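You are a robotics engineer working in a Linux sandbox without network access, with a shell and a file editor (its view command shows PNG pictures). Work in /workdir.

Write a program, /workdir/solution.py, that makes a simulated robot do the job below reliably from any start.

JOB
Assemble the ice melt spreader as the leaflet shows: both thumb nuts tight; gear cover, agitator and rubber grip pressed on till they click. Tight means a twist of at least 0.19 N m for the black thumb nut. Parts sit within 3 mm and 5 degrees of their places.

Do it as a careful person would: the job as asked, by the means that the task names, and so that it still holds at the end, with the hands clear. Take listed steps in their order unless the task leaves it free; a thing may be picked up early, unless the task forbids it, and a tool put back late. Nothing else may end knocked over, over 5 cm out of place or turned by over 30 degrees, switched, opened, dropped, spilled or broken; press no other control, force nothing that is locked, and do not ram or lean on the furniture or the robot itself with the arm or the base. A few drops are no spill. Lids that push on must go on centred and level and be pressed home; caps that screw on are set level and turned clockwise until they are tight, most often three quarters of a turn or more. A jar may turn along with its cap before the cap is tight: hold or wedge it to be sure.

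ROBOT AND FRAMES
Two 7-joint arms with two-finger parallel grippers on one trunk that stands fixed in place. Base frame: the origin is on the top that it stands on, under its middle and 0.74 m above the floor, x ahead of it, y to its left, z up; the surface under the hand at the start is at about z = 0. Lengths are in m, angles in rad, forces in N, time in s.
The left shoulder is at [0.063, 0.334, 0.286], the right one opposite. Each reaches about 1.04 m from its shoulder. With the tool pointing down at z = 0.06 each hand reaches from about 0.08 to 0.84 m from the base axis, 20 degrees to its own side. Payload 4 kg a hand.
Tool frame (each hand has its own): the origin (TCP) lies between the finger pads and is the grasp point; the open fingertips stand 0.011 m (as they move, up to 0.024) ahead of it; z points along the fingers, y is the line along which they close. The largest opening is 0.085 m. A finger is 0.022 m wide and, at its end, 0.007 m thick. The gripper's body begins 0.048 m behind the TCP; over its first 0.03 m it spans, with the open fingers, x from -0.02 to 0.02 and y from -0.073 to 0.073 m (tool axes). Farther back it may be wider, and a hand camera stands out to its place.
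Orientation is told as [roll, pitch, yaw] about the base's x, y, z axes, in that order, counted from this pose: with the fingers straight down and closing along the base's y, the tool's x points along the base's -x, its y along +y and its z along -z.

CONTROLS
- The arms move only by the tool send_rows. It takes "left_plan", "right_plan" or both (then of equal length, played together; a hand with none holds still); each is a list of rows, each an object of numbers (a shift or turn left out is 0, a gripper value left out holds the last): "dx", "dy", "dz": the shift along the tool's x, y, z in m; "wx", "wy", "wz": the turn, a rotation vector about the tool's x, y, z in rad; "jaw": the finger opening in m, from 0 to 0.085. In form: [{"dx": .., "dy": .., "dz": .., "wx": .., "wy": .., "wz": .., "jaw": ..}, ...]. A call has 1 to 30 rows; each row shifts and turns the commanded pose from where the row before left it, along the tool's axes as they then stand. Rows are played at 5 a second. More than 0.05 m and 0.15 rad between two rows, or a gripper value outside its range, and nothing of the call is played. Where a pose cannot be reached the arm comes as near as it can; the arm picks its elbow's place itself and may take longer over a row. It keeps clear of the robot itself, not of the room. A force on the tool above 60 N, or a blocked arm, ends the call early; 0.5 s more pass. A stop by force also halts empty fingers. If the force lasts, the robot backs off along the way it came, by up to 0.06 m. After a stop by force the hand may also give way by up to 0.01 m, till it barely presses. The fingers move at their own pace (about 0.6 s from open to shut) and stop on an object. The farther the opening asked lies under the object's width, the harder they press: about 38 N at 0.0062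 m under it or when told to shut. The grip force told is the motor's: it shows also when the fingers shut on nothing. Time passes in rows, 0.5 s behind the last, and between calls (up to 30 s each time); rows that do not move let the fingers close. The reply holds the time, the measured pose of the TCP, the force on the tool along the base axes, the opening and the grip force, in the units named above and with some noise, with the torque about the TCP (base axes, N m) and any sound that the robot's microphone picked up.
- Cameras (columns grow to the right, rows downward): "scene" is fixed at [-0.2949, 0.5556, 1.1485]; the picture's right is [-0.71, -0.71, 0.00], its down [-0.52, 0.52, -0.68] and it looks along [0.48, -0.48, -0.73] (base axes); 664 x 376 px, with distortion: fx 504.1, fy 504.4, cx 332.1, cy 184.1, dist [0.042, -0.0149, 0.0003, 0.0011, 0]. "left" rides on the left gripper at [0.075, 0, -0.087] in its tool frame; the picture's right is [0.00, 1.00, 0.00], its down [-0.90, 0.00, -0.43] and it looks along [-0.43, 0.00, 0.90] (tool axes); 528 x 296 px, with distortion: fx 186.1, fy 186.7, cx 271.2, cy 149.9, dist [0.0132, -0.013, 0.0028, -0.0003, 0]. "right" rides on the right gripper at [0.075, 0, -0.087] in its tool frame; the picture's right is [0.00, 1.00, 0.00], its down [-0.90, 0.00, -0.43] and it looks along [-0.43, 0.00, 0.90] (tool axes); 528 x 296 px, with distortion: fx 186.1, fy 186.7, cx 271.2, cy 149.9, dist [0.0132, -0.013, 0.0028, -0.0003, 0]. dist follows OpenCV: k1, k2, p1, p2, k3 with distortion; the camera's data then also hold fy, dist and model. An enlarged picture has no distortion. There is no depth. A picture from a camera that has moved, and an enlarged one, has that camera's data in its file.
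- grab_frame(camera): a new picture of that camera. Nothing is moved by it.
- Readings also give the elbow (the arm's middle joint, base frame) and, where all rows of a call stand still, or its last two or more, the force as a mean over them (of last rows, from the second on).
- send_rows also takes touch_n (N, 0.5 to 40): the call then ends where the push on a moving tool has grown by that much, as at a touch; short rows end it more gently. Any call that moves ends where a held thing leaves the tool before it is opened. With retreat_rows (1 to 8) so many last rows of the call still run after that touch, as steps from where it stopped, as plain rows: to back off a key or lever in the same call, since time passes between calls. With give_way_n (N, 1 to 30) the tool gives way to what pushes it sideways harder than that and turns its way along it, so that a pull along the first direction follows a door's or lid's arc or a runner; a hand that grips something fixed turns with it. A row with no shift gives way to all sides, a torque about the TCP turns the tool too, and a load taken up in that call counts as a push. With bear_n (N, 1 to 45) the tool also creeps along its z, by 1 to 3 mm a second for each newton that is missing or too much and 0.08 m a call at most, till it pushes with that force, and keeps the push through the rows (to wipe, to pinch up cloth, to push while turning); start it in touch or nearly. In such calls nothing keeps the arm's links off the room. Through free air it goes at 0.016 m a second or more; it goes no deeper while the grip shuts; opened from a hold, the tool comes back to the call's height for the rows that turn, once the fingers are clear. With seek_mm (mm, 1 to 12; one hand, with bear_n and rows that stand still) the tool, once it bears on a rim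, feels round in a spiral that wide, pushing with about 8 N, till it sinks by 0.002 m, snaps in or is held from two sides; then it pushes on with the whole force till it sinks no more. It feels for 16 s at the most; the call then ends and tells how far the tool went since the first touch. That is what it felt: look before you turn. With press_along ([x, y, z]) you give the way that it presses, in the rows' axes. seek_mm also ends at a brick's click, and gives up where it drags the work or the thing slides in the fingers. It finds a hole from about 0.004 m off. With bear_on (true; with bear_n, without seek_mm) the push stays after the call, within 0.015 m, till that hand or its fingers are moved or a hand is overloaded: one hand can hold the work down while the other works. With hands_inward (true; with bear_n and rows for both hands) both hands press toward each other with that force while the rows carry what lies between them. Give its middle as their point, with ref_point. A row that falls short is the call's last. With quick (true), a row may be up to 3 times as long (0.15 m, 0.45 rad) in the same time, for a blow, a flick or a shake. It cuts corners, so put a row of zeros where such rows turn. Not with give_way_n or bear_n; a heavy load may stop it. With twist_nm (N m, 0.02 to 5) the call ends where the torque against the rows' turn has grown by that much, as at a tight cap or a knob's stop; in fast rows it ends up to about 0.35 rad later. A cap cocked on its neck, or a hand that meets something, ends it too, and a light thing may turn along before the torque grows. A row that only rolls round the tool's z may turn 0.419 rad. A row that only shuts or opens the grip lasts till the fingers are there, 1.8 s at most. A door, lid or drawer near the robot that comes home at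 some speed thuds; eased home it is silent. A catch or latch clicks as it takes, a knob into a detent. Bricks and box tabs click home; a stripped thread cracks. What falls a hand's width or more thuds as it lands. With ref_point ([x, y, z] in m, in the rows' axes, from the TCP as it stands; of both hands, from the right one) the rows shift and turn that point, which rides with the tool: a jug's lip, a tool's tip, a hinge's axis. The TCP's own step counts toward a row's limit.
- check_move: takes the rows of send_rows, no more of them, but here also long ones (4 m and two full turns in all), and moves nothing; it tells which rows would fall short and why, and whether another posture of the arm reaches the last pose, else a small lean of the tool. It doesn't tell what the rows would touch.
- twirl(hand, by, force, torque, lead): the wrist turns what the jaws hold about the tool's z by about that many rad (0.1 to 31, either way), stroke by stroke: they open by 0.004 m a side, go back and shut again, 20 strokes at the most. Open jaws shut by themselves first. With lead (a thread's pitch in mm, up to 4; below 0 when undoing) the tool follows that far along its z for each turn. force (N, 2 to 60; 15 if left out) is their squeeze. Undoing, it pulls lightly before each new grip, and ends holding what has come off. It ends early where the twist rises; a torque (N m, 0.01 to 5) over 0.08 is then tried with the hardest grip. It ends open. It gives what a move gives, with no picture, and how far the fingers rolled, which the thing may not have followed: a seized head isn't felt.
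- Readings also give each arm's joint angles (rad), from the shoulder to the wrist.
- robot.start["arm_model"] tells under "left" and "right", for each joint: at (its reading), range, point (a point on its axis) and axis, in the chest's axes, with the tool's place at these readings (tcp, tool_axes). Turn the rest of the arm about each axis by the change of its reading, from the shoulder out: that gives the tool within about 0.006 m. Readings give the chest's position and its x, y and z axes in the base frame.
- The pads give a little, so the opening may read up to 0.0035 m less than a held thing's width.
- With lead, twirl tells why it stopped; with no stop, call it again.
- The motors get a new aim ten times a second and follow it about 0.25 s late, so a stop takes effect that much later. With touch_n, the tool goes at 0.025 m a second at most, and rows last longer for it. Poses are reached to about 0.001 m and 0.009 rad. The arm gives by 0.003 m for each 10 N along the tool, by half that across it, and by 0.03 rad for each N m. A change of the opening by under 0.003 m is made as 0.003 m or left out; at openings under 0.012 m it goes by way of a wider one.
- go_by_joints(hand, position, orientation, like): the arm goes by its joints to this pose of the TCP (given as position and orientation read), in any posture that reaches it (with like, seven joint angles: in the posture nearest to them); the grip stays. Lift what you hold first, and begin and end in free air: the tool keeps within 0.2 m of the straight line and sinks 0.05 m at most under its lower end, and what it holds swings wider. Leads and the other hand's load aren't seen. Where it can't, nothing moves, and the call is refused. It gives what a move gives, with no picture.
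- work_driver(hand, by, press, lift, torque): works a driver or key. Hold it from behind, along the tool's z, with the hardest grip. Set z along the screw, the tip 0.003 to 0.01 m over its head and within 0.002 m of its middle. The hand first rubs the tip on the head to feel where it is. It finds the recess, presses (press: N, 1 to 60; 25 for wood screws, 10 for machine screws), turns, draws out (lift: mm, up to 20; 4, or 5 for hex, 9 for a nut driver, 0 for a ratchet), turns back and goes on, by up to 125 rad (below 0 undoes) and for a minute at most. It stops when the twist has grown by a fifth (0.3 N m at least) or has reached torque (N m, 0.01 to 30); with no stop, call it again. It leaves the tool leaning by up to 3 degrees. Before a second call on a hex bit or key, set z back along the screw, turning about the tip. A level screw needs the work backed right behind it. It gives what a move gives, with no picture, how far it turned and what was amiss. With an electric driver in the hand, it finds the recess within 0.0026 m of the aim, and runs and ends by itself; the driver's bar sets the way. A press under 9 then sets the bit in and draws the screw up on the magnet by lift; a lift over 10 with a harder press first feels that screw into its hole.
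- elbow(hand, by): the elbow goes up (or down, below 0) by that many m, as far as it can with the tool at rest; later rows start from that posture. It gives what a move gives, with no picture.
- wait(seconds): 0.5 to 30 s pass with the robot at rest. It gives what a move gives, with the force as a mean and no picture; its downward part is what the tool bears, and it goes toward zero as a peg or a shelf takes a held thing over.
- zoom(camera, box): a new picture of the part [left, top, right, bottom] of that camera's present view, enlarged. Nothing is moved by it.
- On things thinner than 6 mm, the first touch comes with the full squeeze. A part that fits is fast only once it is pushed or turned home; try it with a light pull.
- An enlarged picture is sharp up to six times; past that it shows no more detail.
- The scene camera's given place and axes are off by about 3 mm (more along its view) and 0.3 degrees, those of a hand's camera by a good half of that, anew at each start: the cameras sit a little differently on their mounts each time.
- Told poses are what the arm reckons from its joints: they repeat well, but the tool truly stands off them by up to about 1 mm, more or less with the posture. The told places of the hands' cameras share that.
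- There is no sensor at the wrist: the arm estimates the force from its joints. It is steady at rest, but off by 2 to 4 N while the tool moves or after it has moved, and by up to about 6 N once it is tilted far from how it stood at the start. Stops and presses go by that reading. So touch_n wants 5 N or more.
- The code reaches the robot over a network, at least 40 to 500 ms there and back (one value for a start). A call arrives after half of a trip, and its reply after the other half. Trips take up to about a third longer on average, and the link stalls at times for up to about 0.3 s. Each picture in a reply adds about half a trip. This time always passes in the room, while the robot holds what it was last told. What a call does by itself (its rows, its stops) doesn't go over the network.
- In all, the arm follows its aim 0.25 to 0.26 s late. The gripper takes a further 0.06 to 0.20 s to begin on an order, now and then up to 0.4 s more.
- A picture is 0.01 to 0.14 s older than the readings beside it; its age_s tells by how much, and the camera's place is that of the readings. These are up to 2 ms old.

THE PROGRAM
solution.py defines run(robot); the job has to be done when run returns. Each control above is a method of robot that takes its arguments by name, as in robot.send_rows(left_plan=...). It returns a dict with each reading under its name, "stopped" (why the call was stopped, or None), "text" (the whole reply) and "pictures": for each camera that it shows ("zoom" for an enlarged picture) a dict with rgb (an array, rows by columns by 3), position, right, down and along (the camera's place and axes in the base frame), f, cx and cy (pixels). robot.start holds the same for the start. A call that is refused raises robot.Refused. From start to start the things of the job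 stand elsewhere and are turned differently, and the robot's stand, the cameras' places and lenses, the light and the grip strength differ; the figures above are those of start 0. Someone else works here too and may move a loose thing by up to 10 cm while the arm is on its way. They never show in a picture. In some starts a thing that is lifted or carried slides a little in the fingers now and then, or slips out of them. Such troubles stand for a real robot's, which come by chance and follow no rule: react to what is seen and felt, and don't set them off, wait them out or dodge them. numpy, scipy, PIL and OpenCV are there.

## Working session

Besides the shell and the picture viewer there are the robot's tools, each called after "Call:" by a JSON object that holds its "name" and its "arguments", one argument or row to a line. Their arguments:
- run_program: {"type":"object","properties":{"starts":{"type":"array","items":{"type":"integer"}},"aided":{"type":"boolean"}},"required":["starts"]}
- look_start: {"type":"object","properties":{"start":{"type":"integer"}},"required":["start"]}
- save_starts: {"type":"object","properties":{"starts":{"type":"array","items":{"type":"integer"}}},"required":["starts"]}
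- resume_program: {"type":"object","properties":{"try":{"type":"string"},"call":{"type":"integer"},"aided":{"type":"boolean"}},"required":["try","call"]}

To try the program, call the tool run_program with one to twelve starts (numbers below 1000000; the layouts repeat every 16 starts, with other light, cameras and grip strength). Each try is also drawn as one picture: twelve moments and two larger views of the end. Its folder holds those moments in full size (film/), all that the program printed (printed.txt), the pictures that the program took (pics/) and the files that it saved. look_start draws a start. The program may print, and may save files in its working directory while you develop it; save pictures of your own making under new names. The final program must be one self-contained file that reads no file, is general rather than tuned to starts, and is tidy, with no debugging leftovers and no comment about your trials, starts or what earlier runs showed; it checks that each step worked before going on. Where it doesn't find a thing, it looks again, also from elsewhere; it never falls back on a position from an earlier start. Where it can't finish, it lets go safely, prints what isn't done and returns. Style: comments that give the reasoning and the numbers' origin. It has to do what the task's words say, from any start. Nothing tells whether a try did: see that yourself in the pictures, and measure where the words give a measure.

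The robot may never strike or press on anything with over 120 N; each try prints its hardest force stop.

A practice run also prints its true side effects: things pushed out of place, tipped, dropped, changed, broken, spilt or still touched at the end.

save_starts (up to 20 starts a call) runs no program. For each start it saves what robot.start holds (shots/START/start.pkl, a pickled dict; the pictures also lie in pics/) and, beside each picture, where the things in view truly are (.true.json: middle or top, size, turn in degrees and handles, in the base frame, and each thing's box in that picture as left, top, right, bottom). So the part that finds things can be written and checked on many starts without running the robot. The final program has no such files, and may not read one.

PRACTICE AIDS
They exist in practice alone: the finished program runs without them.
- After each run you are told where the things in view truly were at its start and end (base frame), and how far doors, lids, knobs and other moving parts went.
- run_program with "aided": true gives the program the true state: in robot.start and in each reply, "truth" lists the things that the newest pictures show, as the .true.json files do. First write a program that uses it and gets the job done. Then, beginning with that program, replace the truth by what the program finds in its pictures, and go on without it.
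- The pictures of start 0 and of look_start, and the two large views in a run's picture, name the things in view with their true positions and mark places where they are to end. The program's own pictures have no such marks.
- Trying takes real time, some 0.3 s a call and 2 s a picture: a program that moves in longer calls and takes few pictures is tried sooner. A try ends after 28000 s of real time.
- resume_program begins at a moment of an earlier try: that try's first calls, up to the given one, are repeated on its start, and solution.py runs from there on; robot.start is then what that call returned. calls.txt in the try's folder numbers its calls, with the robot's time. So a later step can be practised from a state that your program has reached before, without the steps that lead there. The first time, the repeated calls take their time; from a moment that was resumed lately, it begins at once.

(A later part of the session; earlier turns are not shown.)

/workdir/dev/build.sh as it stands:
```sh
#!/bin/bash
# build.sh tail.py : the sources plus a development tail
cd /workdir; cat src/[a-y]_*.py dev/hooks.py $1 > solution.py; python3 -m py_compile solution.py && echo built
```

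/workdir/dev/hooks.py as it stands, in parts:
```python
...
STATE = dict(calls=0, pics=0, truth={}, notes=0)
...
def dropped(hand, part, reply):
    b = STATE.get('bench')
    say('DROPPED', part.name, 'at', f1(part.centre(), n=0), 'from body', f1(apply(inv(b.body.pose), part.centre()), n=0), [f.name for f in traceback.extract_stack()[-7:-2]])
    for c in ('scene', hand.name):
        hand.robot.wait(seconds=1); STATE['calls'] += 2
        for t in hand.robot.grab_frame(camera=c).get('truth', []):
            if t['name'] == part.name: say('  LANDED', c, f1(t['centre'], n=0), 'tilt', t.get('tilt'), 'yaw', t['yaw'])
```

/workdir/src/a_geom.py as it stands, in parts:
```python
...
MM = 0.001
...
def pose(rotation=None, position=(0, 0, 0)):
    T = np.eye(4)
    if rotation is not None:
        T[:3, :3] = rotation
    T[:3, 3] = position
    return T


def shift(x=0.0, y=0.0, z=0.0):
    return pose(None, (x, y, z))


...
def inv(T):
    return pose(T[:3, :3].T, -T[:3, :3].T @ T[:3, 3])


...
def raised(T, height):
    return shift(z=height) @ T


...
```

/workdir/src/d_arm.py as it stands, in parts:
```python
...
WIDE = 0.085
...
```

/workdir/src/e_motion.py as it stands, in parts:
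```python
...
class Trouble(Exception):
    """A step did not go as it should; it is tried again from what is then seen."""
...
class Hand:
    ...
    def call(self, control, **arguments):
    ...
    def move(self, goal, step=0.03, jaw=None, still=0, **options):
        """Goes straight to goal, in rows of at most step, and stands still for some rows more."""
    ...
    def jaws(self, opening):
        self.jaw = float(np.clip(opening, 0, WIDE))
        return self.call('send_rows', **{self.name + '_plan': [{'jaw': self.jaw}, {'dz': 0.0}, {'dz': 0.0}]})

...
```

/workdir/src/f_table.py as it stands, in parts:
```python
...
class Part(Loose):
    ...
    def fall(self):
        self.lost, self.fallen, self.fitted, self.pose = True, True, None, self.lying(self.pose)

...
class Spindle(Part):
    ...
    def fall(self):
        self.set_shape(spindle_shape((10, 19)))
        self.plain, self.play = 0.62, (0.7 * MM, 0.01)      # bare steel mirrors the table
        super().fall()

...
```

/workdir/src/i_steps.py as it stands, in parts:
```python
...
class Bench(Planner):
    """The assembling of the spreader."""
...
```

```bash
cd /workdir && for r in $(ls -d runs/* | tail -3); do echo "### $r"; grep -v '^  \[' $r/log.txt | cut -c1-170 | head -70; done
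```

```text
### runs/070_start317
n1 scan s0.00 d 0.0 0.0 0.0 r 0.0 0.0 0.0
lookout right 510 0 300 180
n2 scan s0.00 d 0.0 0.0 0.0 r 0.0 0.0 0.0
n3 find crank rest s0.83 d 0.0 0.0 0.0 r 0.0 0.0 0.0
  rest 0.83 511 -450 25 yaw -90
n4 fallen gear crank s0.74 d -79.3 -34.4 3.8 r -15.1 67.8 21.2
  shares 0.74 0.95 lean 69 roll -0 low 0.3 at 536 110 23
== gear crank: right, tilt 1 cost 2.3
n5 gear crank s0.93 d 0.8 0.2 -0.0 r 0.8 -1.0 -0.1
n6 gear crank s0.93 d 0.2 0.1 0.4 r 0.1 0.0 -0.0
n7 gear crank s0.91 d 0.0 -0.0 0.2 r -0.1 -0.0 -0.0
width 14.0 of 14.5
n8 gripped s0.86 d -0.3 0.1 0.0 r -0.0 0.1 0.0
n9 hold s0.80 d 0.1 0.1 -0.4 r -0.1 -0.6 -0.1
n10 body s0.90 d 1.7 0.9 0.2 r 0.1 -0.1 -0.1
n11 body s0.91 d -0.0 0.0 0.1 r 0.1 -0.1 0.0
  8 free h 3.3 off -0.1 -0.0 rot 0.0 0.3 0.2
seat h 0.9 off 0.0 0.2 rot 0.0 0.3 0.2
n12 body s0.89 d 0.2 -0.4 0.3 r -0.2 0.1 0.0
n13 check s0.86 d -0.6 0.4 0.2 r 0.9 0.2 -0.2
checked -0.6 0.4 0.2 rot 0.9 0.2 -0.2
### runs/071_start321
n1 scan s0.00 d 0.0 0.0 0.0 r 0.0 0.0 0.0
n2 find spindle holder s0.94 d 0.0 0.0 0.0 r 0.0 0.0 0.0
  holder 0.94 379 178 9 yaw -1
n3 scan s0.00 d 0.0 0.0 0.0 r 0.0 0.0 0.0
n4 fallen hopper s0.90 d 23.0 -56.9 14.3 r -68.7 35.4 121.1
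  shares 0.90 0.93 lean 62 roll 6 low 1.1 at 518 -382 48
== hopper: carried by right, tilts 31 31 w 3 cost 1.4 to 320 40 lean 62 -> 0
n5 hopper s0.92 d -0.6 -0.4 -0.5 r 0.1 0.1 -0.3
n6 hopper s0.73 d -0.7 -0.3 -0.6 r 0.4 0.0 -0.9
n7 hopper s0.92 d -0.2 0.1 0.1 r -0.5 -0.3 -0.6
width 4.5 of 3.0
n8 gripped s0.59 d 0.4 1.0 -1.0 r -0.2 -1.1 -0.3
n9 hold s0.96 d 0.7 -2.7 0.4 r 2.0 0.7 1.1
n10 scan s0.00 d 0.0 0.0 0.0 r 0.0 0.0 0.0
n11 fallen hopper s0.91 d -22.8 24.6 -15.3 r -0.2 -0.1 -68.3
  shares 0.92 0.91 lean 0 roll -140 low -0.4 at 319 39 40
== hopper: right, tilt 0 cost 0.0
n12 hopper s0.90 d -0.3 0.5 0.2 r -0.1 -0.0 0.1
n13 hopper s0.88 d 0.1 -0.1 0.1 r 0.0 -0.1 0.1
n14 hopper s0.88 d -0.1 -0.1 0.0 r -0.0 0.1 -0.2
width 3.9 of 3.0
n15 gripped s0.83 d 0.1 -0.1 0.0 r -0.2 0.1 -0.0
n16 hold s0.90 d -0.4 -0.7 0.1 r 0.5 -0.3 -0.0
n17 body s0.77 d -0.6 0.1 0.5 r -0.1 -0.0 0.0
n18 body s0.78 d -0.0 0.1 0.5 r 0.0 -0.1 0.1
  13 free h 7.8 off -0.2 -0.2 rot -0.1 -0.1 0.2
seat h -0.2 off -0.0 0.6 rot -0.1 -0.1 0.2
n19 body s0.86 d -0.1 0.1 0.1 r -0.1 -0.1 0.0
n20 check s0.91 d -0.0 0.9 -0.0 r 0.3 0.2 0.0
checked 0.1 0.9 -0.0 rot 0.3 0.2 0.0
### runs/072_start303
n1 scan s0.00 d 0.0 0.0 0.0 r 0.0 0.0 0.0
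n2 fallen gear cover s0.91 d -11.2 -1.5 24.4 r -162.9 -44.3 11.5
  shares 0.91 0.98 lean 167 roll -69 low 1.9 at 410 218 21
== gear cover: carried by left, tilts 14 66 w 72 cost 6.3 to 381 77 lean 167 -> 90
n3 gear cover s0.92 d -0.0 0.3 -0.8 r -0.3 0.2 0.2
  flip lead 0.00 410 219 20 yaw 31
n4 gear cover s0.94 d -0.1 -0.1 -0.0 r -0.1 0.0 -0.0
n5 gear cover s0.93 d -0.0 -0.2 -0.2 r -0.0 -0.2 0.1
width 72.6 of 72.4
n6 gripped s0.98 d -0.2 -0.1 0.0 r 0.1 -0.3 -0.0
n7 hold s0.95 d -0.8 0.0 -0.9 r 0.3 -1.5 -0.1
n8 scan s0.00 d 0.0 0.0 0.0 r 0.0 0.0 0.0
n9 fallen gear cover s0.00 d 18.8 -69.7 33.5 r 46.5 92.9 -97.5
  shares 0.57 0.00 lean 87 roll -37 low -6.6 at 25 -516 44
lookout left 390 240 300 180
n10 scan s0.00 d 0.0 0.0 0.0 r 0.0 0.0 0.0
n11 fallen gear cover s0.82 d -11.0 3.0 19.6 r 42.3 99.4 100.4
  shares 0.82 0.86 lean 89 roll 90 low 0.5 at 403 74 35
== gear cover: carried by left, tilts 30 30 w 72 cost 1.0 to 402 69 lean 89 -> 30
n12 gear cover s0.89 d -0.2 0.2 0.9 r 0.6 0.4 -0.3
  flip lead 0.23 403 74 36 yaw 133
n13 gear cover s0.97 d 0.2 0.3 -0.9 r -0.5 0.4 0.0
n14 gear cover s0.93 d 0.1 -0.1 -0.4 r -0.2 -0.1 -0.0
width 72.6 of 72.4
n15 gripped s0.96 d 0.3 -0.1 0.2 r -0.0 -0.1 -0.1
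n16 hold s0.97 d 0.1 0.2 -0.0 r -0.3 -0.2 0.1
n17 scan s0.00 d 0.0 0.0 0.0 r 0.0 0.0 0.0
n18 fallen gear cover s0.90 d 13.2 2.9 -13.6 r -1.7 0.0 148.7
  shares 0.90 0.93 lean 1 roll -15 low 0.2 at 404 87 19
== gear cover: right, tilt 21 cost 0.8
n19 gear cover s0.91 d -0.1 -0.3 -0.6 r 0.1 -0.0 0.1
  flip lead 0.20 404 87 19 yaw 149
n20 gear cover s0.91 d -0.2 -0.0 -0.3 r -0.2 -0.2 0.1
n21 gear cover s0.86 d -0.1 -0.0 -0.3 r 0.1 0.2 -0.0
width 68.4 of 68.0
n22 gripped s0.79 d 0.0 -0.0 0.0 r 0.2 -0.2 0.1
n23 hold s0.89 d -0.1 -0.1 0.2 r 0.1 -0.5 0.1
n24 body s0.83 d -0.1 0.2 0.4 r 0.1 0.1 0.1
n25 spindle s0.85 d -0.3 0.0 -0.2 r -0.0 -0.2 -0.0
n26 body s0.87 d 0.0 0.0 0.4 r 0.1 0.1 0.0
n27 spindle s0.84 d -0.3 0.1 -0.2 r -0.0 -0.2 -0.0
  68 free h 64.6 off 0.3 -0.1 rot -0.2 0.0 -0.2
n28 body s0.85 d 0.3 -0.2 0.2 r 0.1 -0.1 0.0
n29 hold s0.80 d -0.2 -0.3 -0.3 r 0.6 -1.2 0.4
  seen h 14.8 off -0.1 -0.5 rot -0.7 -0.9 -0.3
  hooked h 2.2 off 0.2 0.2 rot 0.2 -0.0 -0.1
seat h 1.6 off 0.3 0.3 rot -0.2 -0.1 -0.2
pressed 20 True h -0.2 off 0.1 0.9 rot -0.3 -0.0 -0.2
n30 body s0.83 d -0.7 -1.2 -0.1 r 0.2 0.1 0.0
n31 check s0.82 d 0.8 0.4 -0.1 r 1.1 -1.4 -0.1
checked -0.9 -0.2 -0.1 rot -0.8 1.6 -0.1
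```

```bash
cd /workdir && cat > dev/tail13.py <<'E'

# practice only: lets each part fall once, to exercise the recovery
_lift = Bench.lift
def lift(self, hand):
    part = hand.held
    rng = STATE.setdefault('rng', np.random.default_rng(int(abs(self.body.pose[0, 3]) * 1e4)))
    if part is None or getattr(part, 'was_dropped', False) or part.name in ('hopper deck', 'spinner disc', 'lump sieve') and rng.random() < 0.5:
        if part: part.was_dropped = True
        return _lift(self, hand)
    part.was_dropped = True
    _lift(self, hand)
    H = rng.uniform(0.0, 0.12); a = rng.uniform(0, 6.3); d = np.array([np.cos(a), np.sin(a), 0]) * 0.02
    hand.move(shift(*-d) @ raised(hand.aim, H))
    D = inv(hand.aim)[:3, :3] @ d / 2
    rows = [dict(dx=D[0], dy=D[1], dz=D[2]) for i in range(4)]; rows[0]['jaw'] = hand.width + 3 * MM
    hand.held = None
    hand.call('send_rows', **{hand.name + '_plan': rows}); hand.aim = hand.tool
    hand.jaws(WIDE)
    part.pose = hand.tool @ hand.hold
    dropped(hand, part, None)
    part.fall()
    raise Trouble(f'the {part.name} was let fall')
Bench.lift = lift
E
dev/build.sh dev/tail13.py
```

```text
built
```

Call:
{"name": "run_program", "arguments": {
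  "starts": [0,1,2,4,9,11],
  "aided": true
}}

```text
start 0: the program ran to its end; ended at 2271 s after 1034 calls; force stops 0; side effects: none; picture: runs/073_start0/film.png
truly, at the start (base frame, m): spreader body middle [0.309, -0.196, 0.061], turned -92.0 degrees; gear spindle middle [0.467, -0.07, 0.064], turned -58.0 degrees; gear crank middle [0.263, -0.377, 0.025], turned 137.0 degrees; spinner disc middle [0.167, 0.142, 0.011], turned 95.0 degrees; hopper deck middle [0.501, 0.118, 0.009], turned 27.0 degrees; flow disc middle [0.347, -0.012, 0.01], turned 160.0 degrees; hopper middle [0.523, -0.592, 0.04], turned 112.0 degrees; lump sieve middle [0.305, -0.511, 0.012], turned -122.0 degrees; gear cover middle [0.242, 0.029, 0.018], turned 12.0 degrees; black thumb nut middle [0.502, -0.167, 0.008], turned 109.0 degrees; black thumb nut middle [0.139, -0.34, 0.008], turned -110.0 degrees; agitator middle [0.432, -0.142, 0.009], turned -160.0 degrees; rubber grip middle [0.216, -0.149, 0.015], turned -89.0 degrees; spindle holder middle [0.467, -0.07, 0.008], turned -58.0 degrees; crank rest middle [0.46, -0.397, 0.027], turned -90.0 degrees; spreader leaflet middle [0.633, -0.212, 0.133], turned -90.0 degrees
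truly, at the end (base frame, m): spreader body middle [0.308, -0.196, 0.061], turned -93.0 degrees; gear spindle middle [0.307, -0.222, 0.084], turned -93.0 degrees; gear crank middle [0.304, -0.281, 0.038], turned -93.0 degrees; spinner disc middle [0.307, -0.221, 0.097], turned -92.0 degrees; hopper deck middle [0.307, -0.221, 0.119], turned -93.0 degrees; flow disc middle [0.347, -0.012, 0.01], turned 160.0 degrees; hopper middle [0.523, -0.592, 0.04], turned 112.0 degrees; lump sieve middle [0.305, -0.511, 0.012], turned -122.0 degrees; gear cover middle [0.307, -0.229, 0.068], turned -93.0 degrees; black thumb nut middle [0.269, -0.168, 0.121], turned 59.0 degrees; black thumb nut middle [0.05, -0.519, 0.008], turned 57.0 degrees; agitator middle [0.432, -0.142, 0.009], turned -160.0 degrees; rubber grip middle [0.216, -0.149, 0.015], turned -89.0 degrees; crank rest middle [0.46, -0.397, 0.027], turned -90.0 degrees; spindle holder middle [0.467, -0.07, 0.008], turned -58.0 degrees; spreader leaflet middle [0.633, -0.212, 0.133], turned -90.0 degrees
Mishap: the gear spindle was let fall.
Mishap: the gear crank was let fall.
Mishap: the gear cover was let fall.
Mishap: the spinner disc was let fall.
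Mishap: the spinner disc is turned.
Mishap: the hopper deck was let fall.
Mishap: the hopper deck has slipped out.
Mishap: the black thumb nut was let fall.
Mishap: the black thumb nut has slipped out.
Mishap: the black thumb nut was let fall.
Mishap: no hand can right the black thumb nut.
Mishap: no hand can right the black thumb nut.
Mishap: no hand can right the black thumb nut.
Mishap: no hand can right the black thumb nut.
Mishap: no hand can right the black thumb nut.
Mishap: no hand can right the black thumb nut.
Mishap: no hand can right the black thumb nut.
Mishap: no hand can right the black thumb nut.
Given up, as no hand can right the black thumb nut. Not fitted: black thumb nut, flow disc, agitator, rubber grip, hopper, lump sieve.

start 1: the program ran to its end; ended at 3235 s after 1580 calls; force stops 0; side effects: spread spindle was dropped, not set down; spread hopper was dropped, not set down; spread crank was dropped, not set down; picture: runs/073_start1/film.png
truly, at the start (base frame, m): spreader body middle [0.43, -0.114, 0.061], turned 8.0 degrees; gear spindle middle [0.377, 0.18, 0.064], turned -91.0 degrees; gear crank middle [0.511, -0.264, 0.038], turned -86.0 degrees; spinner disc middle [0.336, 0.417, 0.011], turned -147.0 degrees; hopper deck middle [0.522, 0.261, 0.009], turned -8.0 degrees; flow disc middle [0.397, 0.038, 0.01], turned -37.0 degrees; hopper middle [0.571, -0.444, 0.04], turned -81.0 degrees; lump sieve middle [0.304, -0.509, 0.012], turned -154.0 degrees; gear cover middle [0.163, -0.013, 0.018], turned -54.0 degrees; black thumb nut middle [0.306, -0.009, 0.008], turned -158.0 degrees; black thumb nut middle [0.142, 0.163, 0.008], turned -104.0 degrees; agitator middle [0.222, -0.186, 0.009], turned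 98.0 degrees; rubber grip middle [0.383, -0.334, 0.015], turned 41.0 degrees; crank rest middle [0.51, -0.251, 0.027], turned -86.0 degrees; spreader leaflet middle [0.666, -0.036, 0.133], turned -91.0 degrees; spindle holder middle [0.377, 0.18, 0.008], turned -91.0 degrees
truly, at the end (base frame, m): spreader body middle [0.426, -0.113, 0.061], turned 2.0 degrees; spinner disc middle [0.452, -0.112, 0.097], turned 2.0 degrees; hopper deck middle [0.453, -0.113, 0.118], turned -178.0 degrees; flow disc middle [0.452, -0.112, 0.123], turned -177.0 degrees; hopper middle [0.452, -0.112, 0.154], turned -56.0 degrees; lump sieve middle [0.452, -0.112, 0.184], turned 2.0 degrees; gear cover middle [0.459, -0.112, 0.068], turned 2.0 degrees; black thumb nut middle [0.502, -0.07, 0.121], turned -59.0 degrees; black thumb nut middle [0.402, -0.154, 0.121], turned 45.0 degrees; agitator middle [0.452, -0.112, 0.142], turned 2.0 degrees; rubber grip middle [0.348, -0.117, 0.073], turned -8.0 degrees; crank rest middle [0.512, -0.214, 0.027], turned -106.0 degrees; spreader leaflet middle [0.666, -0.036, 0.133], turned -91.0 degrees; spindle holder middle [0.377, 0.18, 0.008], turned -91.0 degrees
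Mishap: the gear spindle was let fall.
Mishap: the gear spindle is not where it was.
Mishap: the gear crank was let fall.
Mishap: the gear cover was let fall.
Mishap: the spinner disc was let fall.
Mishap: the black thumb nut was let fall.
Mishap: the black thumb nut was let fall.
Mishap: the flow disc was let fall.
Mishap: the agitator was let fall.
Mishap: the rubber grip was let fall.
Mishap: the hopper is not where it was.
Mishap: the hopper was let fall.
Mishap: the hopper is not where it was.
Mishap: the hopper is not where it was.
Mishap: the hopper is not where it was.
Mishap: the hopper is not where it was.
The spreader is assembled.

start 2: the program ran to its end; ended at 5697 s after 2545 calls; force stops 0; side effects: none; picture: runs/073_start2/film.png
truly, at the start (base frame, m): spreader body middle [0.373, -0.178, 0.061], turned 136.0 degrees; gear spindle middle [0.338, 0.029, 0.064], turned -47.0 degrees; gear crank middle [0.445, -0.347, 0.025], turned 31.0 degrees; spinner disc middle [0.071, 0.172, 0.011], turned -86.0 degrees; hopper deck middle [0.218, 0.238, 0.009], turned 158.0 degrees; flow disc middle [0.075, -0.097, 0.01], turned -39.0 degrees; hopper middle [0.688, -0.429, 0.04], turned 83.0 degrees; lump sieve middle [0.49, -0.629, 0.012], turned 161.0 degrees; gear cover middle [0.217, -0.021, 0.018], turned 88.0 degrees; black thumb nut middle [0.099, -0.188, 0.008], turned 57.0 degrees; black thumb nut middle [0.142, -0.063, 0.008], turned 25.0 degrees; agitator middle [0.369, -0.409, 0.009], turned -137.0 degrees; rubber grip middle [0.219, -0.361, 0.015], turned 10.0 degrees; spreader leaflet middle [0.526, 0.064, 0.133], turned -47.0 degrees; spindle holder middle [0.338, 0.029, 0.008], turned -47.0 degrees; crank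 rest middle [0.606, -0.238, 0.027], turned -45.0 degrees
truly, at the end (base frame, m): spreader body middle [0.372, -0.177, 0.061], turned 132.0 degrees; gear spindle middle [0.354, -0.157, 0.084], turned 72.0 degrees; gear crank middle [0.314, -0.113, 0.038], turned 132.0 degrees; spinner disc middle [0.354, -0.157, 0.097], turned 132.0 degrees; hopper deck middle [0.354, -0.157, 0.118], turned -48.0 degrees; flow disc middle [0.354, -0.157, 0.123], turned -47.0 degrees; hopper middle [0.688, -0.429, 0.04], turned 83.0 degrees; lump sieve middle [0.49, -0.629, 0.012], turned 161.0 degrees; gear cover middle [0.35, -0.152, 0.068], turned 132.0 degrees; black thumb nut middle [0.29, -0.146, 0.121], turned -9.0 degrees; black thumb nut middle [0.419, -0.169, 0.121], turned -65.0 degrees; agitator middle [0.37, 0.05, 0.008], turned 132.0 degrees; rubber grip middle [0.219, -0.361, 0.015], turned 10.0 degrees; spreader leaflet middle [0.526, 0.064, 0.133], turned -47.0 degrees; spindle holder middle [0.338, 0.029, 0.008], turned -47.0 degrees; crank rest middle [0.606, -0.238, 0.027], turned -45.0 degrees
Mishap: the gear spindle was let fall.
Mishap: the gear spindle has slipped out.
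Mishap: the gear spindle is not where it was.
Mishap: the gear spindle is not home.
Mishap: the gear spindle is not home.
Mishap: the gear crank has slipped out.
Mishap: the gear cover was let fall.
Mishap: the spinner disc was let fall.
Mishap: the black thumb nut was let fall.
Mishap: the black thumb nut was let fall.
Mishap: the black thumb nut is not where it was.
Mishap: the flow disc was let fall.
Mishap: the flow disc is turned.
Mishap: the agitator was let fall.
Mishap: no hand can bring the agitator to its place.
Mishap: no hand can bring the agitator to its place.
Mishap: the agitator has slipped out.
Mishap: no hand can bring the agitator to its place.
Mishap: no hand can bring the agitator to its place.
Mishap: no hand can bring the agitator to its place.
Mishap: no hand can bring the agitator to its place.
Mishap: the agitator has slipped out.
Given up, as the agitator has slipped out. Not fitted: agitator, rubber grip, hopper, lump sieve.

start 4: the program ran to its end; ended at 3636 s after 1537 calls; force stops 0; side effects: none; picture: runs/073_start4/film.png
truly, at the start (base frame, m): spreader body middle [0.238, -0.208, 0.061], turned -72.0 degrees; gear spindle middle [0.33, -0.027, 0.064], turned -62.0 degrees; gear crank middle [0.302, -0.45, 0.025], turned -95.0 degrees; spinner disc middle [0.184, 0.219, 0.011], turned -11.0 degrees; hopper deck middle [0.561, 0.274, 0.009], turned 30.0 degrees; flow disc middle [0.428, -0.103, 0.01], turned 106.0 degrees; hopper middle [0.551, -0.564, 0.04], turned -131.0 degrees; lump sieve middle [0.073, -0.501, 0.012], turned -97.0 degrees; gear cover middle [0.16, 0.045, 0.018], turned 141.0 degrees; black thumb nut middle [0.287, 0.097, 0.008], turned 122.0 degrees; black thumb nut middle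 [0.196, -0.06, 0.008], turned -76.0 degrees; rubber grip middle [0.179, -0.372, 0.015], turned -7.0 degrees; crank rest middle [0.46, -0.297, 0.027], turned -90.0 degrees; spreader leaflet middle [0.618, -0.143, 0.133], turned -86.0 degrees; spindle holder middle [0.33, -0.027, 0.008], turned -62.0 degrees
truly, at the end (base frame, m): spreader body middle [0.243, -0.21, 0.061], turned -74.0 degrees; gear crank middle [0.266, -0.292, 0.038], turned -74.0 degrees; hopper deck middle [0.25, -0.235, 0.118], turned -73.0 degrees; flow disc middle [0.251, -0.235, 0.123], turned 107.0 degrees; hopper middle [0.551, -0.564, 0.04], turned -131.0 degrees; lump sieve middle [0.073, -0.501, 0.012], turned -97.0 degrees; gear cover middle [0.252, -0.241, 0.068], turned -74.0 degrees; black thumb nut middle [0.303, -0.273, 0.121], turned 129.0 degrees; black thumb nut middle [0.197, -0.196, 0.121], turned 141.0 degrees; agitator middle [0.25, -0.235, 0.142], turned -73.0 degrees; rubber grip middle [0.147, -0.411, 0.015], turned 127.0 degrees; crank rest middle [0.46, -0.297, 0.027], turned -90.0 degrees
Mishap: the gear spindle was let fall.
Mishap: the gear spindle is not home.
Mishap: the gear spindle is not home.
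Mishap: the gear crank was let fall.
Mishap: the gear crank has slipped out.
Mishap: the gear crank is not where it was.
Mishap: the gear crank is not to be found.
Mishap: the gear crank is not to be found.
Mishap: the gear crank is not where it was.
Mishap: the gear cover was let fall.
Mishap: the hopper deck has slipped out.
Mishap: the black thumb nut was let fall.
Mishap: the black thumb nut is not where it was.
Mishap: the black thumb nut was let fall.
Mishap: the flow disc was let fall.
Mishap: the flow disc is turned.
Mishap: the agitator was let fall.
Mishap: the rubber grip was let fall.
Mishap: no hand can right the rubber grip.
Mishap: no hand can right the rubber grip.
Mishap: no hand can right the rubber grip.
Mishap: no hand can right the rubber grip.
Mishap: no hand can right the rubber grip.
Mishap: no hand can right the rubber grip.
Mishap: no hand can right the rubber grip.
Mishap: no hand can right the rubber grip.
Given up, as no hand can right the rubber grip. Not fitted: rubber grip, hopper, lump sieve.

start 9: the program ran to its end; ended at 3016 s after 1466 calls; force stops 0; side effects: none; picture: runs/073_start9/film.png
truly, at the start (base frame, m): spreader body middle [0.353, -0.068, 0.061], turned 4.0 degrees; gear spindle middle [0.465, 0.05, 0.064], turned -124.0 degrees; gear crank middle [0.324, -0.373, 0.025], turned -153.0 degrees; spinner disc middle [0.235, 0.106, 0.011], turned -106.0 degrees; hopper deck middle [0.535, 0.25, 0.009], turned -144.0 degrees; flow disc middle [0.369, 0.186, 0.01], turned 39.0 degrees; hopper middle [0.542, -0.5, 0.04], turned -125.0 degrees; lump sieve middle [0.192, -0.513, 0.012], turned -13.0 degrees; gear cover middle [0.177, -0.13, 0.018], turned 79.0 degrees; black thumb nut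 middle [0.527, -0.076, 0.008], turned 162.0 degrees; black thumb nut middle [0.485, -0.17, 0.008], turned 38.0 degrees; agitator middle [0.459, -0.241, 0.009], turned -176.0 degrees; rubber grip middle [0.284, -0.17, 0.015], turned 2.0 degrees; crank rest middle [0.51, -0.297, 0.027], turned -90.0 degrees; spindle holder middle [0.465, 0.05, 0.008], turned -124.0 degrees; spreader leaflet middle [0.674, -0.1, 0.133], turned -90.0 degrees
truly, at the end (base frame, m): spreader body middle [0.354, -0.068, 0.061], turned 4.0 degrees; gear crank middle [0.44, -0.063, 0.038], turned 3.0 degrees; spinner disc middle [0.381, -0.067, 0.097], turned -85.0 degrees; hopper deck middle [0.38, -0.067, 0.118], turned 4.0 degrees; flow disc middle [0.381, -0.067, 0.123], turned -175.0 degrees; hopper middle [0.38, -0.067, 0.154], turned 142.0 degrees; lump sieve middle [0.381, -0.066, 0.184], turned 4.0 degrees; gear cover middle [0.387, -0.066, 0.068], turned 4.0 degrees; black thumb nut middle [0.43, -0.023, 0.121], turned -133.0 degrees; black thumb nut middle [0.331, -0.11, 0.121], turned 121.0 degrees; agitator middle [0.381, -0.067, 0.142], turned -176.0 degrees; rubber grip middle [0.277, -0.074, 0.073], turned -115.0 degrees; spindle holder middle [0.465, 0.05, 0.008], turned -124.0 degrees; spreader leaflet middle [0.678, -0.1, 0.133], turned -89.0 degrees; crank rest middle [0.511, -0.298, 0.027], turned -90.0 degrees
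Mishap: the gear spindle was let fall.
Mishap: the gear spindle has slipped out.
Mishap: the right hand met something: stopped in row 3 (right hand): the force on the tool changed by as much as was asked; the commanded pose now lies on the row's line, as far along as the tool got.
Mishap: the right hand met something: stopped in row 4 (right hand): the force on the tool changed by as much as was asked; the commanded pose now lies on the row's line, as far along as the tool got.
Mishap: the gear spindle is not home.
Mishap: the gear spindle is not home.
Mishap: the gear crank has slipped out.
Mishap: the gear cover was let fall.
Mishap: the black thumb nut was let fall.
Mishap: the black thumb nut was let fall.
Mishap: the flow disc was let fall.
Mishap: the agitator was let fall.
Mishap: the rubber grip was let fall.
Mishap: the hopper was let fall.
Mishap: the hopper is not where it was.
Mishap: the lump sieve was let fall.
The spreader is assembled.

start 11: the program ran to its end; ended at 2881 s after 1318 calls; force stops 0; side effects: spread spindle was dropped, not set down; spread deck was dropped, not set down; spread crank was dropped, not set down; picture: runs/073_start11/film.png
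truly, at the start (base frame, m): spreader body middle [0.44, 0.129, 0.061], turned 118.0 degrees; gear spindle middle [0.499, 0.389, 0.064], turned -72.0 degrees; gear crank middle [0.458, -0.052, 0.038], turned -69.0 degrees; spinner disc middle [0.206, 0.519, 0.011], turned 6.0 degrees; hopper deck middle [0.575, 0.587, 0.009], turned -111.0 degrees; flow disc middle [0.261, 0.406, 0.01], turned 63.0 degrees; hopper middle [0.461, -0.27, 0.04], turned -90.0 degrees; lump sieve middle [0.24, 0.022, 0.012], turned 89.0 degrees; gear cover middle [0.227, 0.278, 0.018], turned 73.0 degrees; black thumb nut middle [0.307, 0.169, 0.008], turned -27.0 degrees; black thumb nut middle [0.377, -0.017, 0.008], turned 126.0 degrees; agitator middle [0.33, -0.186, 0.009], turned -79.0 degrees; rubber grip middle [0.209, 0.161, 0.015], turned 164.0 degrees; crank rest middle [0.453, -0.04, 0.027], turned -69.0 degrees; spindle holder middle [0.499, 0.389, 0.008], turned -72.0 degrees; spreader leaflet middle [0.667, 0.135, 0.133], turned -89.0 degrees
truly, at the end (base frame, m): spreader body middle [0.436, 0.126, 0.061], turned 110.0 degrees; gear crank middle [0.406, 0.206, 0.038], turned 110.0 degrees; spinner disc middle [0.427, 0.15, 0.097], turned -161.0 degrees; hopper deck middle [0.428, 0.15, 0.118], turned 110.0 degrees; flow disc middle [0.428, 0.15, 0.123], turned -69.0 degrees; hopper middle [0.428, 0.149, 0.154], turned -24.0 degrees; lump sieve middle [0.428, 0.149, 0.184], turned 140.0 degrees; gear cover middle [0.425, 0.157, 0.068], turned 110.0 degrees; black thumb nut middle [0.483, 0.115, 0.121], turned -113.0 degrees; black thumb nut middle [0.372, 0.185, 0.121], turned 2.0 degrees; agitator middle [0.427, 0.15, 0.142], turned 110.0 degrees; rubber grip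 middle [0.463, 0.053, 0.073], turned -42.0 degrees; spreader leaflet middle [0.667, 0.135, 0.133], turned -89.0 degrees; crank rest middle [0.453, -0.038, 0.027], turned -67.0 degrees; spindle holder middle [0.499, 0.389, 0.008], turned -72.0 degrees
Mishap: the gear spindle was let fall.
Mishap: the gear crank was let fall.
Mishap: the gear crank has slipped out.
Mishap: the gear crank has slipped out.
Mishap: the gear cover was let fall.
Mishap: the spinner disc was let fall.
Mishap: the hopper deck was let fall.
Mishap: the black thumb nut was let fall.
Mishap: the black thumb nut was let fall.
Mishap: the black thumb nut is not home.
Mishap: the flow disc was let fall.
Mishap: the agitator was let fall.
Mishap: the rubber grip was let fall.
Mishap: the hopper has slipped out.
The spreader is assembled.
```

```bash
cd /workdir; for s in 0 1 11; do echo "### $s"; grep -E 'DROPPED|LANDED|==|shares|^MISHAP' runs/073_start$s/log.txt | cut -c1-150 | awk '!/LANDED scene/' | uniq | head -90; done
```

```text
### 0
== gear spindle: left, tilt 0 cost 0.2
DROPPED gear spindle at 483 -81 235 from body -147 169 235 ['_run_code', '<module>', 'run', 'fit', 'install']
  LANDED left 454 -59 74 tilt 0 yaw -57.0
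MISHAP the gear spindle was let fall Traceback (most recent call last):
  shares 0.86 0.88 lean 0 roll 112 low 17.1 at 453 -58 76
== gear spindle: carried by left, tilts 47 47 w 8 cost 2.1 to 263 188 lean 0 -> 94
  shares 0.52 0.00 lean 35 roll 10 low -10.5 at 15 -345 39
  shares 0.80 0.78 lean 95 roll 16 low 0.1 at 319 201 9
== gear spindle: left, tilt 47 cost 4.1
== gear crank: carried by left, tilts 9 9 w 14 cost 0.7 to 276 147 lean 69 -> 69
DROPPED gear crank at 267 -396 172 from body 176 -34 172 ['run', 'fit', 'install', 'fetch', 'carry']
  LANDED left 194 -293 25 tilt 21 yaw 132.0
MISHAP the gear crank was let fall Traceback (most recent call last):
  shares 0.80 0.92 lean 70 roll -0 low 5.0 at 194 -292 28
== gear crank: carried by left, tilts 0 0 w 14 cost 0.0 to 350 126 lean 70 -> 69
  shares 0.77 0.72 lean 71 roll 3 low 5.3 at 319 162 27
== gear crank: carried by right, tilts 1 3 w 14 cost 0.4 to 327 115 lean 71 -> 69
  shares 0.71 0.86 lean 70 roll -2 low 2.2 at 320 160 25
== gear crank: right, tilt 2 cost 3.1
== gear cover: left, tilt 28 cost 1.9
DROPPED gear cover at 261 37 168 from body -258 -58 169 ['_run_code', '<module>', 'run', 'fit', 'install']
  LANDED left 233 10 18 tilt 0 yaw -16.0
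MISHAP the gear cover was let fall Traceback (most recent call last):
  shares 0.93 0.94 lean 1 roll -152 low 0.7 at 233 11 19
== gear cover: right, tilt 28 cost 2.4
== spinner disc: right, tilt 1 cost 1.2
DROPPED spinner disc at 178 160 218 from body -378 -143 216 ['_run_code', '<module>', 'run', 'fit', 'install']
  LANDED right 156 129 11 tilt 0 yaw 84.0
MISHAP the spinner disc was let fall Traceback (most recent call last):
  shares 0.96 0.97 lean 0 roll -4 low -0.3 at 156 130 11
== spinner disc: right, tilt 0 cost 1.6
MISHAP the spinner disc is turned Traceback (most recent call last):
== spinner disc: left, tilt 0 cost 0.4
== hopper deck: left, tilt 0 cost 0.2
DROPPED hopper deck at 481 119 171 from body -347 161 171 ['_run_code', '<module>', 'run', 'fit', 'install']
  LANDED left 509 119 9 tilt 0 yaw 27.0
MISHAP the hopper deck was let fall Traceback (most recent call last):
  shares 0.95 0.98 lean 1 roll -94 low 1.7 at 510 120 11
== hopper deck: left, tilt 0 cost 0.6
DROPPED hopper deck at 509 119 98 from body -348 189 98 ['fit', 'install', 'lift', 'lift', 'move']
  LANDED left 509 118 9 tilt 0 yaw 27.0
MISHAP the hopper deck has slipped out Traceback (most recent call last):
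  shares 0.97 0.97 lean 1 roll -104 low 1.7 at 509 119 11
== hopper deck: right, tilt 0 cost 1.1
== black thumb nut: left, tilt 0 cost 1.2
DROPPED black thumb nut at 501 -146 105 from body -83 189 105 ['_run_code', '<module>', 'run', 'fit', 'install']
  LANDED left 498 -202 8 tilt 180 yaw -118.0
  LANDED left 139 -340 8 tilt 0 yaw -110.0
MISHAP the black thumb nut was let fall Traceback (most recent call last):
  shares 0.60 0.74 lean 178 roll -168 low -4.8 at 498 -201 3
== black thumb nut: carried by left, tilts 1 1 w 25 cost 0.3 to 440 40 lean 178 -> 178
  shares 0.62 0.75 lean 178 roll 142 low -3.2 at 441 40 5
== black thumb nut: carried by right, tilts 44 44 w 25 cost 3.0 to 434 44 lean 178 -> 90
  shares 0.70 0.76 lean 86 roll 4 low -3.7 at 436 36 9
== black thumb nut: carried by right, tilts 31 55 w 25 cost 2.5 to 440 40 lean 86 -> 0
DROPPED black thumb nut at 433 22 91 from body -249 115 91 ['carry', 'set_down', 'travel', 'follow', 'leg']
  LANDED right 440 88 13 tilt 90 yaw -59.0
  LANDED right 139 -340 8 tilt 0 yaw -110.0
MISHAP the black thumb nut has slipped out Traceback (most recent call last):
  shares 0.66 0.86 lean 89 roll 3 low 0.7 at 444 91 13
== black thumb nut: carried by left, tilts 32 56 w 25 cost 2.6 to 440 40 lean 89 -> 0
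  shares 0.78 0.79 lean 3 roll -88 low -1.6 at 442 40 7
== black thumb nut: left, tilt 0 cost 1.5
== black thumb nut: carried by left, tilts 30 30 w 25 cost 2.0 to 440 40 lean 0 -> 0
DROPPED black thumb nut at 135 -340 150 from body 128 -166 150 ['run', 'fit', 'install', 'fetch', 'carry']
  LANDED left 269 -168 121 tilt 0 yaw 59.0
  LANDED left 50 -519 8 tilt 180 yaw 57.0
MISHAP the black thumb nut was let fall Traceback (most recent call last):
  shares 0.91 0.74 lean 89 roll -4 low -4.6 at 313 -288 8
MISHAP no hand can right the black thumb nut Traceback (most recent call last):
### 1
== gear spindle: right, tilt 0 cost 0.1
DROPPED gear spindle at 394 189 204 from body -21 305 203 ['_run_code', '<module>', 'run', 'fit', 'install']
  LANDED right 373 77 9 tilt 95 yaw -118.0
MISHAP the gear spindle was let fall Traceback (most recent call last):
  shares 0.93 0.82 lean 94 roll 31 low 1.3 at 374 76 10
== gear spindle: carried by left, tilts 0 0 w 8 cost 0.1 to 452 69 lean 94 -> 94
== gear spindle: left, tilt 59 cost 3.2
MISHAP the gear spindle is not where it was Traceback (most recent call last):
  shares 0.85 0.75 lean 95 roll 2 low 0.1 at 464 130 8
== gear spindle: left, tilt 59 cost 3.7
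== gear crank: carried by right, tilts 20 1 w 14 cost 0.0 to 305 42 lean 90 -> 69
DROPPED gear crank at 529 -255 196 from body 52 -155 195 ['run', 'fit', 'install', 'fetch', 'carry']
  LANDED right 523 -260 42 tilt 41 yaw -71.0
MISHAP the gear crank was let fall Traceback (most recent call last):
  shares 0.77 0.88 lean 112 roll -36 low -0.1 at 522 -260 42
== gear crank: carried by right, tilts 23 36 w 6 cost 3.3 to 266 123 lean 112 -> 69
  shares 0.89 0.86 lean 69 roll -0 low -0.5 at 281 79 23
== gear crank: carried by right, tilts 1 1 w 14 cost 0.0 to 237 66 lean 69 -> 69
== gear crank: left, tilt 11 cost 2.1
== gear cover: left, tilt 20 cost 1.5
DROPPED gear cover at 180 -4 189 from body -259 142 188 ['_run_code', '<module>', 'run', 'fit', 'install']
  LANDED left 175 -7 18 tilt 0 yaw -54.0
MISHAP the gear cover was let fall Traceback (most recent call last):
  shares 0.90 0.92 lean 1 roll 120 low -2.0 at 175 -7 17
== gear cover: right, tilt 20 cost 1.8
== spinner disc: left, tilt 15 cost 1.3
DROPPED spinner disc at 342 399 165 from body -46 520 166 ['_run_code', '<module>', 'run', 'fit', 'install']
  LANDED left 330 434 11 tilt 0 yaw -155.0
MISHAP the spinner disc was let fall Traceback (most recent call last):
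  shares 0.94 0.98 lean 0 roll -94 low -0.3 at 331 435 11
== spinner disc: left, tilt 15 cost 1.7
== hopper deck: left, tilt 0 cost 0.1
== black thumb nut: right, tilt 0 cost 1.1
DROPPED black thumb nut at 140 182 204 from body -274 333 204 ['_run_code', '<module>', 'run', 'fit', 'install']
  LANDED right 306 -9 8 tilt 0 yaw -158.0
  LANDED right 217 -14 8 tilt 180 yaw 110.0
MISHAP the black thumb nut was let fall Traceback (most recent call last):
  shares 0.60 0.71 lean 177 roll 27 low -3.0 at 217 -14 5
== black thumb nut: carried by left, tilts 44 44 w 25 cost 3.0 to 480 48 lean 177 -> 90
  shares 0.79 0.62 lean 94 roll 0 low 0.3 at 480 34 13
== black thumb nut: carried by left, tilts 0 0 w 25 cost 0.0 to 480 47 lean 94 -> 94
  shares 0.80 0.70 lean 90 roll 5 low 0.5 at 480 40 13
== black thumb nut: carried by left, tilts 0 0 w 25 cost 0.0 to 480 47 lean 90 -> 90
  shares 0.80 0.70 lean 89 roll -0 low 0.7 at 480 39 13
== black thumb nut: carried by left, tilts 23 42 w 25 cost 4.7 to 482 43 lean 89 -> 30
  shares 0.83 0.86 lean 3 roll 90 low -0.8 at 485 46 7
== black thumb nut: left, tilt 0 cost 1.2
== black thumb nut: right, tilt 0 cost 1.1
DROPPED black thumb nut at 314 -27 147 from body -129 103 147 ['_run_code', '<module>', 'run', 'fit', 'install']
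  LANDED right 369 -37 8 tilt 0 yaw -142.0
  LANDED right 405 -159 121 tilt 0 yaw 49.0
MISHAP the black thumb nut was let fall Traceback (most recent call last):
  shares 0.73 0.79 lean 4 roll 177 low -1.5 at 370 -37 7
== black thumb nut: carried by left, tilts 15 15 w 25 cost 1.0 to 320 -40 lean 0 -> 0
== black thumb nut: left, tilt 0 cost 1.2
== flow disc: right, tilt 0 cost 0.6
DROPPED flow disc at 390 5 193 from body -55 123 193 ['_run_code', '<module>', 'run', 'fit', 'install']
  LANDED right 390 42 10 tilt 0 yaw -50.0
MISHAP the flow disc was let fall Traceback (most recent call last):
  shares 0.96 0.96 lean 1 roll -27 low -1.3 at 390 42 8
== flow disc: left, tilt 0 cost 0.8
== agitator: left, tilt 0 cost 0.3
DROPPED agitator at 230 -205 215 from body -233 -72 215 ['_run_code', '<module>', 'run', 'fit', 'install']
  LANDED left 227 -195 9 tilt 0 yaw 98.0
MISHAP the agitator was let fall Traceback (most recent call last):
  shares 0.86 0.95 lean 1 roll 104 low -0.2 at 228 -196 9
== agitator: left, tilt 0 cost 0.7
== rubber grip: left, tilt 45 cost 0.8
DROPPED rubber grip at 358 -339 199 from body -119 -216 198 ['_run_code', '<module>', 'run', 'fit', 'install']
  LANDED left 430 -381 15 tilt 90 yaw 159.0
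MISHAP the rubber grip was let fall Traceback (most recent call last):
  shares 0.91 0.84 lean 90 roll 0 low -0.5 at 429 -383 14
== rubber grip: right, tilt 45 cost 0.7
== hopper: right, tilt 0 cost 0.0
MISHAP the hopper is not where it was Traceback (most recent call last):
== hopper: right, tilt 0 cost 0.4
DROPPED hopper at 511 -496 175 from body 41 -386 177 ['_run_code', '<module>', 'run', 'fit', 'install']
  LANDED right 546 -383 48 tilt 61 yaw -64.0
MISHAP the hopper was let fall Traceback (most recent call last):
  shares 0.86 0.91 lean 61 roll -3 low 0.3 at 546 -383 48
== hopper: carried by right, tilts 31 31 w 3 cost 1.4 to 400 40 lean 61 -> 0
MISHAP the hopper is not where it was Traceback (most recent call last):
  shares 0.93 0.86 lean 61 roll -7 low 0.2 at 536 -378 47
== hopper: carried by left, tilts 31 31 w 3 cost 1.4 to 400 40 lean 61 -> 0
MISHAP the hopper is not where it was Traceback (most recent call last):
  shares 0.73 0.89 lean 61 roll -3 low -0.4 at 522 -373 47
== hopper: carried by left, tilts 31 31 w 3 cost 1.4 to 400 40 lean 61 -> 0
MISHAP the hopper is not where it was Traceback (most recent call last):
  shares 0.82 0.92 lean 62 roll 1 low -0.0 at 524 -374 48
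== hopper: carried by left, tilts 31 31 w 3 cost 1.4 to 400 40 lean 62 -> 0
### 11
== gear spindle: left, tilt 0 cost 0.0
DROPPED gear spindle at 516 399 274 from body 181 -191 273 ['_run_code', '<module>', 'run', 'fit', 'install']
  LANDED left 489 380 74 tilt 0 yaw -72.0
MISHAP the gear spindle was let fall Traceback (most recent call last):
== gear spindle: left, tilt 0 cost 0.4
== gear crank: right, tilt 10 cost 2.1
DROPPED gear crank at 455 -72 207 from body -210 79 208 ['_run_code', '<module>', 'run', 'fit', 'install']
  LANDED right 443 -19 51 tilt 90 yaw -175.0
MISHAP the gear crank was let fall Traceback (most recent call last):
  shares 0.79 0.72 lean 1 roll 57 low 5.0 at 442 -20 49
== gear crank: carried by left, tilts 10 58 w 14 cost 2.2 to 160 -182 lean 1 -> 69
DROPPED gear crank at 204 -156 112 from body -169 340 112 ['carry', 'set_down', 'travel', 'follow', 'leg']
  LANDED left 172 -93 13 tilt 97 yaw 21.0
MISHAP the gear crank has slipped out Traceback (most recent call last):
  shares 0.65 0.84 lean 101 roll 96 low -1.4 at 170 -94 12
== gear crank: carried by left, tilts 36 64 w 6 cost 4.1 to 165 -131 lean 101 -> 69
DROPPED gear crank at 170 -93 104 from body -97 341 104 ['fetch', 'carry', 'lift', 'lift', 'move']
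  LANDED left 158 -127 13 tilt 97 yaw 40.0
MISHAP the gear crank has slipped out Traceback (most recent call last):
  shares 0.63 0.85 lean 97 roll 83 low -2.6 at 158 -130 13
== gear crank: carried by right, tilts 52 37 w 6 cost 3.7 to 191 -116 lean 97 -> 69
  shares 0.83 0.75 lean 68 roll 0 low 2.7 at 206 -162 26
== gear crank: carried by left, tilts 0 0 w 14 cost 0.0 to 188 -116 lean 68 -> 69
  shares 0.74 0.81 lean 70 roll 3 low 1.6 at 200 -160 24
== gear crank: carried by left, tilts 3 1 w 14 cost 1.0 to 489 -87 lean 70 -> 69
== gear crank: right, tilt 11 cost 2.1
== gear cover: right, tilt 20 cost 1.8
DROPPED gear cover at 234 259 170 from body 185 123 169 ['_run_code', '<module>', 'run', 'fit', 'install']
  LANDED right 204 280 18 tilt 0 yaw 77.0
MISHAP the gear cover was let fall Traceback (most recent call last):
  shares 0.88 0.91 lean 1 roll -128 low -1.2 at 204 279 17
== gear cover: right, tilt 20 cost 2.2
== spinner disc: left, tilt 15 cost 1.6
DROPPED spinner disc at 205 499 127 from body 411 38 128 ['_run_code', '<module>', 'run', 'fit', 'install']
  LANDED left 204 536 11 tilt 0 yaw 1.0
MISHAP the spinner disc was let fall Traceback (most recent call last):
  shares 0.95 0.97 lean 0 roll -142 low -0.6 at 205 536 11
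== spinner disc: left, tilt 15 cost 1.9
== hopper deck: left, tilt 0 cost 0.0
DROPPED hopper deck at 582 566 181 from body 296 -329 183 ['_run_code', '<module>', 'run', 'fit', 'install']
  LANDED left 573 595 9 tilt 0 yaw -114.0
MISHAP the hopper deck was let fall Traceback (most recent call last):
  shares 0.95 0.86 lean 0 roll -99 low -0.6 at 574 594 8
== hopper deck: left, tilt 0 cost 0.5
== black thumb nut: right, tilt 0 cost 1.2
DROPPED black thumb nut at 290 156 128 from body 68 120 128 ['_run_code', '<module>', 'run', 'fit', 'install']
  LANDED right 317 176 8 tilt 0 yaw -19.0
  LANDED right 377 -17 8 tilt 0 yaw 126.0
MISHAP the black thumb nut was let fall Traceback (most recent call last):
  shares 0.88 0.77 lean 3 roll 155 low 0.8 at 318 175 9
== black thumb nut: right, tilt 0 cost 1.9
== black thumb nut: left, tilt 0 cost 1.2
DROPPED black thumb nut at 396 -14 203 from body -135 102 202 ['_run_code', '<module>', 'run', 'fit', 'install']
  LANDED left 492 120 121 tilt 0 yaw -110.0
  LANDED left 327 102 8 tilt 0 yaw -147.0
MISHAP the black thumb nut was let fall Traceback (most recent call last):
  shares 0.84 0.78 lean 0 roll -4 low 0.1 at 326 101 8
== black thumb nut: right, tilt 0 cost 1.2
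MISHAP the black thumb nut is not home Traceback (most recent call last):
== black thumb nut: right, tilt 4 cost 1.5
== flow disc: right, tilt 15 cost 2.0
DROPPED flow disc at 269 386 205 from body 278 67 203 ['_run_code', '<module>', 'run', 'fit', 'install']
  LANDED right 253 420 10 tilt 0 yaw 62.0
MISHAP the flow disc was let fall Traceback (most recent call last):
  shares 0.98 0.97 lean 0 roll -89 low -0.8 at 254 419 9
== flow disc: left, tilt 15 cost 2.3
== agitator: left, tilt 0 cost 0.1
DROPPED agitator at 329 -167 124 from body -262 202 125 ['_run_code', '<module>', 'run', 'fit', 'install']
  LANDED left 252 -155 9 tilt 0 yaw -151.0
MISHAP the agitator was let fall Traceback (most recent call last):
  shares 0.85 0.92 lean 1 roll -89 low 0.5 at 251 -156 10
== agitator: left, tilt 0 cost 0.5
== rubber grip: right, tilt 56 cost 1.7
DROPPED rubber grip at 226 146 125 from body 67 190 126 ['_run_code', '<module>', 'run', 'fit', 'install']
  LANDED right 220 171 15 tilt 90 yaw 75.0
MISHAP the rubber grip was let fall Traceback (most recent call last):
  shares 0.89 0.93 lean 90 roll -4 low -0.9 at 222 169 14
== rubber grip: right, tilt 47 cost 2.3
== hopper: right, tilt 0 cost 0.1
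DROPPED hopper at 461 -271 132 from body -407 114 131 ['fit', 'install', 'lift', 'lift', 'move']
  LANDED right 550 -300 48 tilt 61 yaw -100.0
MISHAP the hopper has slipped out Traceback (most recent call last):
  shares 0.91 0.85 lean 62 roll -1 low 2.7 at 549 -301 50
== hopper: carried by right, tilts 31 31 w 3 cost 1.4 to 320 -160 lean 62 -> 0
  shares 0.81 0.85 lean 1 roll -36 low 0.8 at 318 -161 41
== hopper: left, tilt 1 cost 0.0
== lump sieve: left, tilt 0 cost 0.2
```

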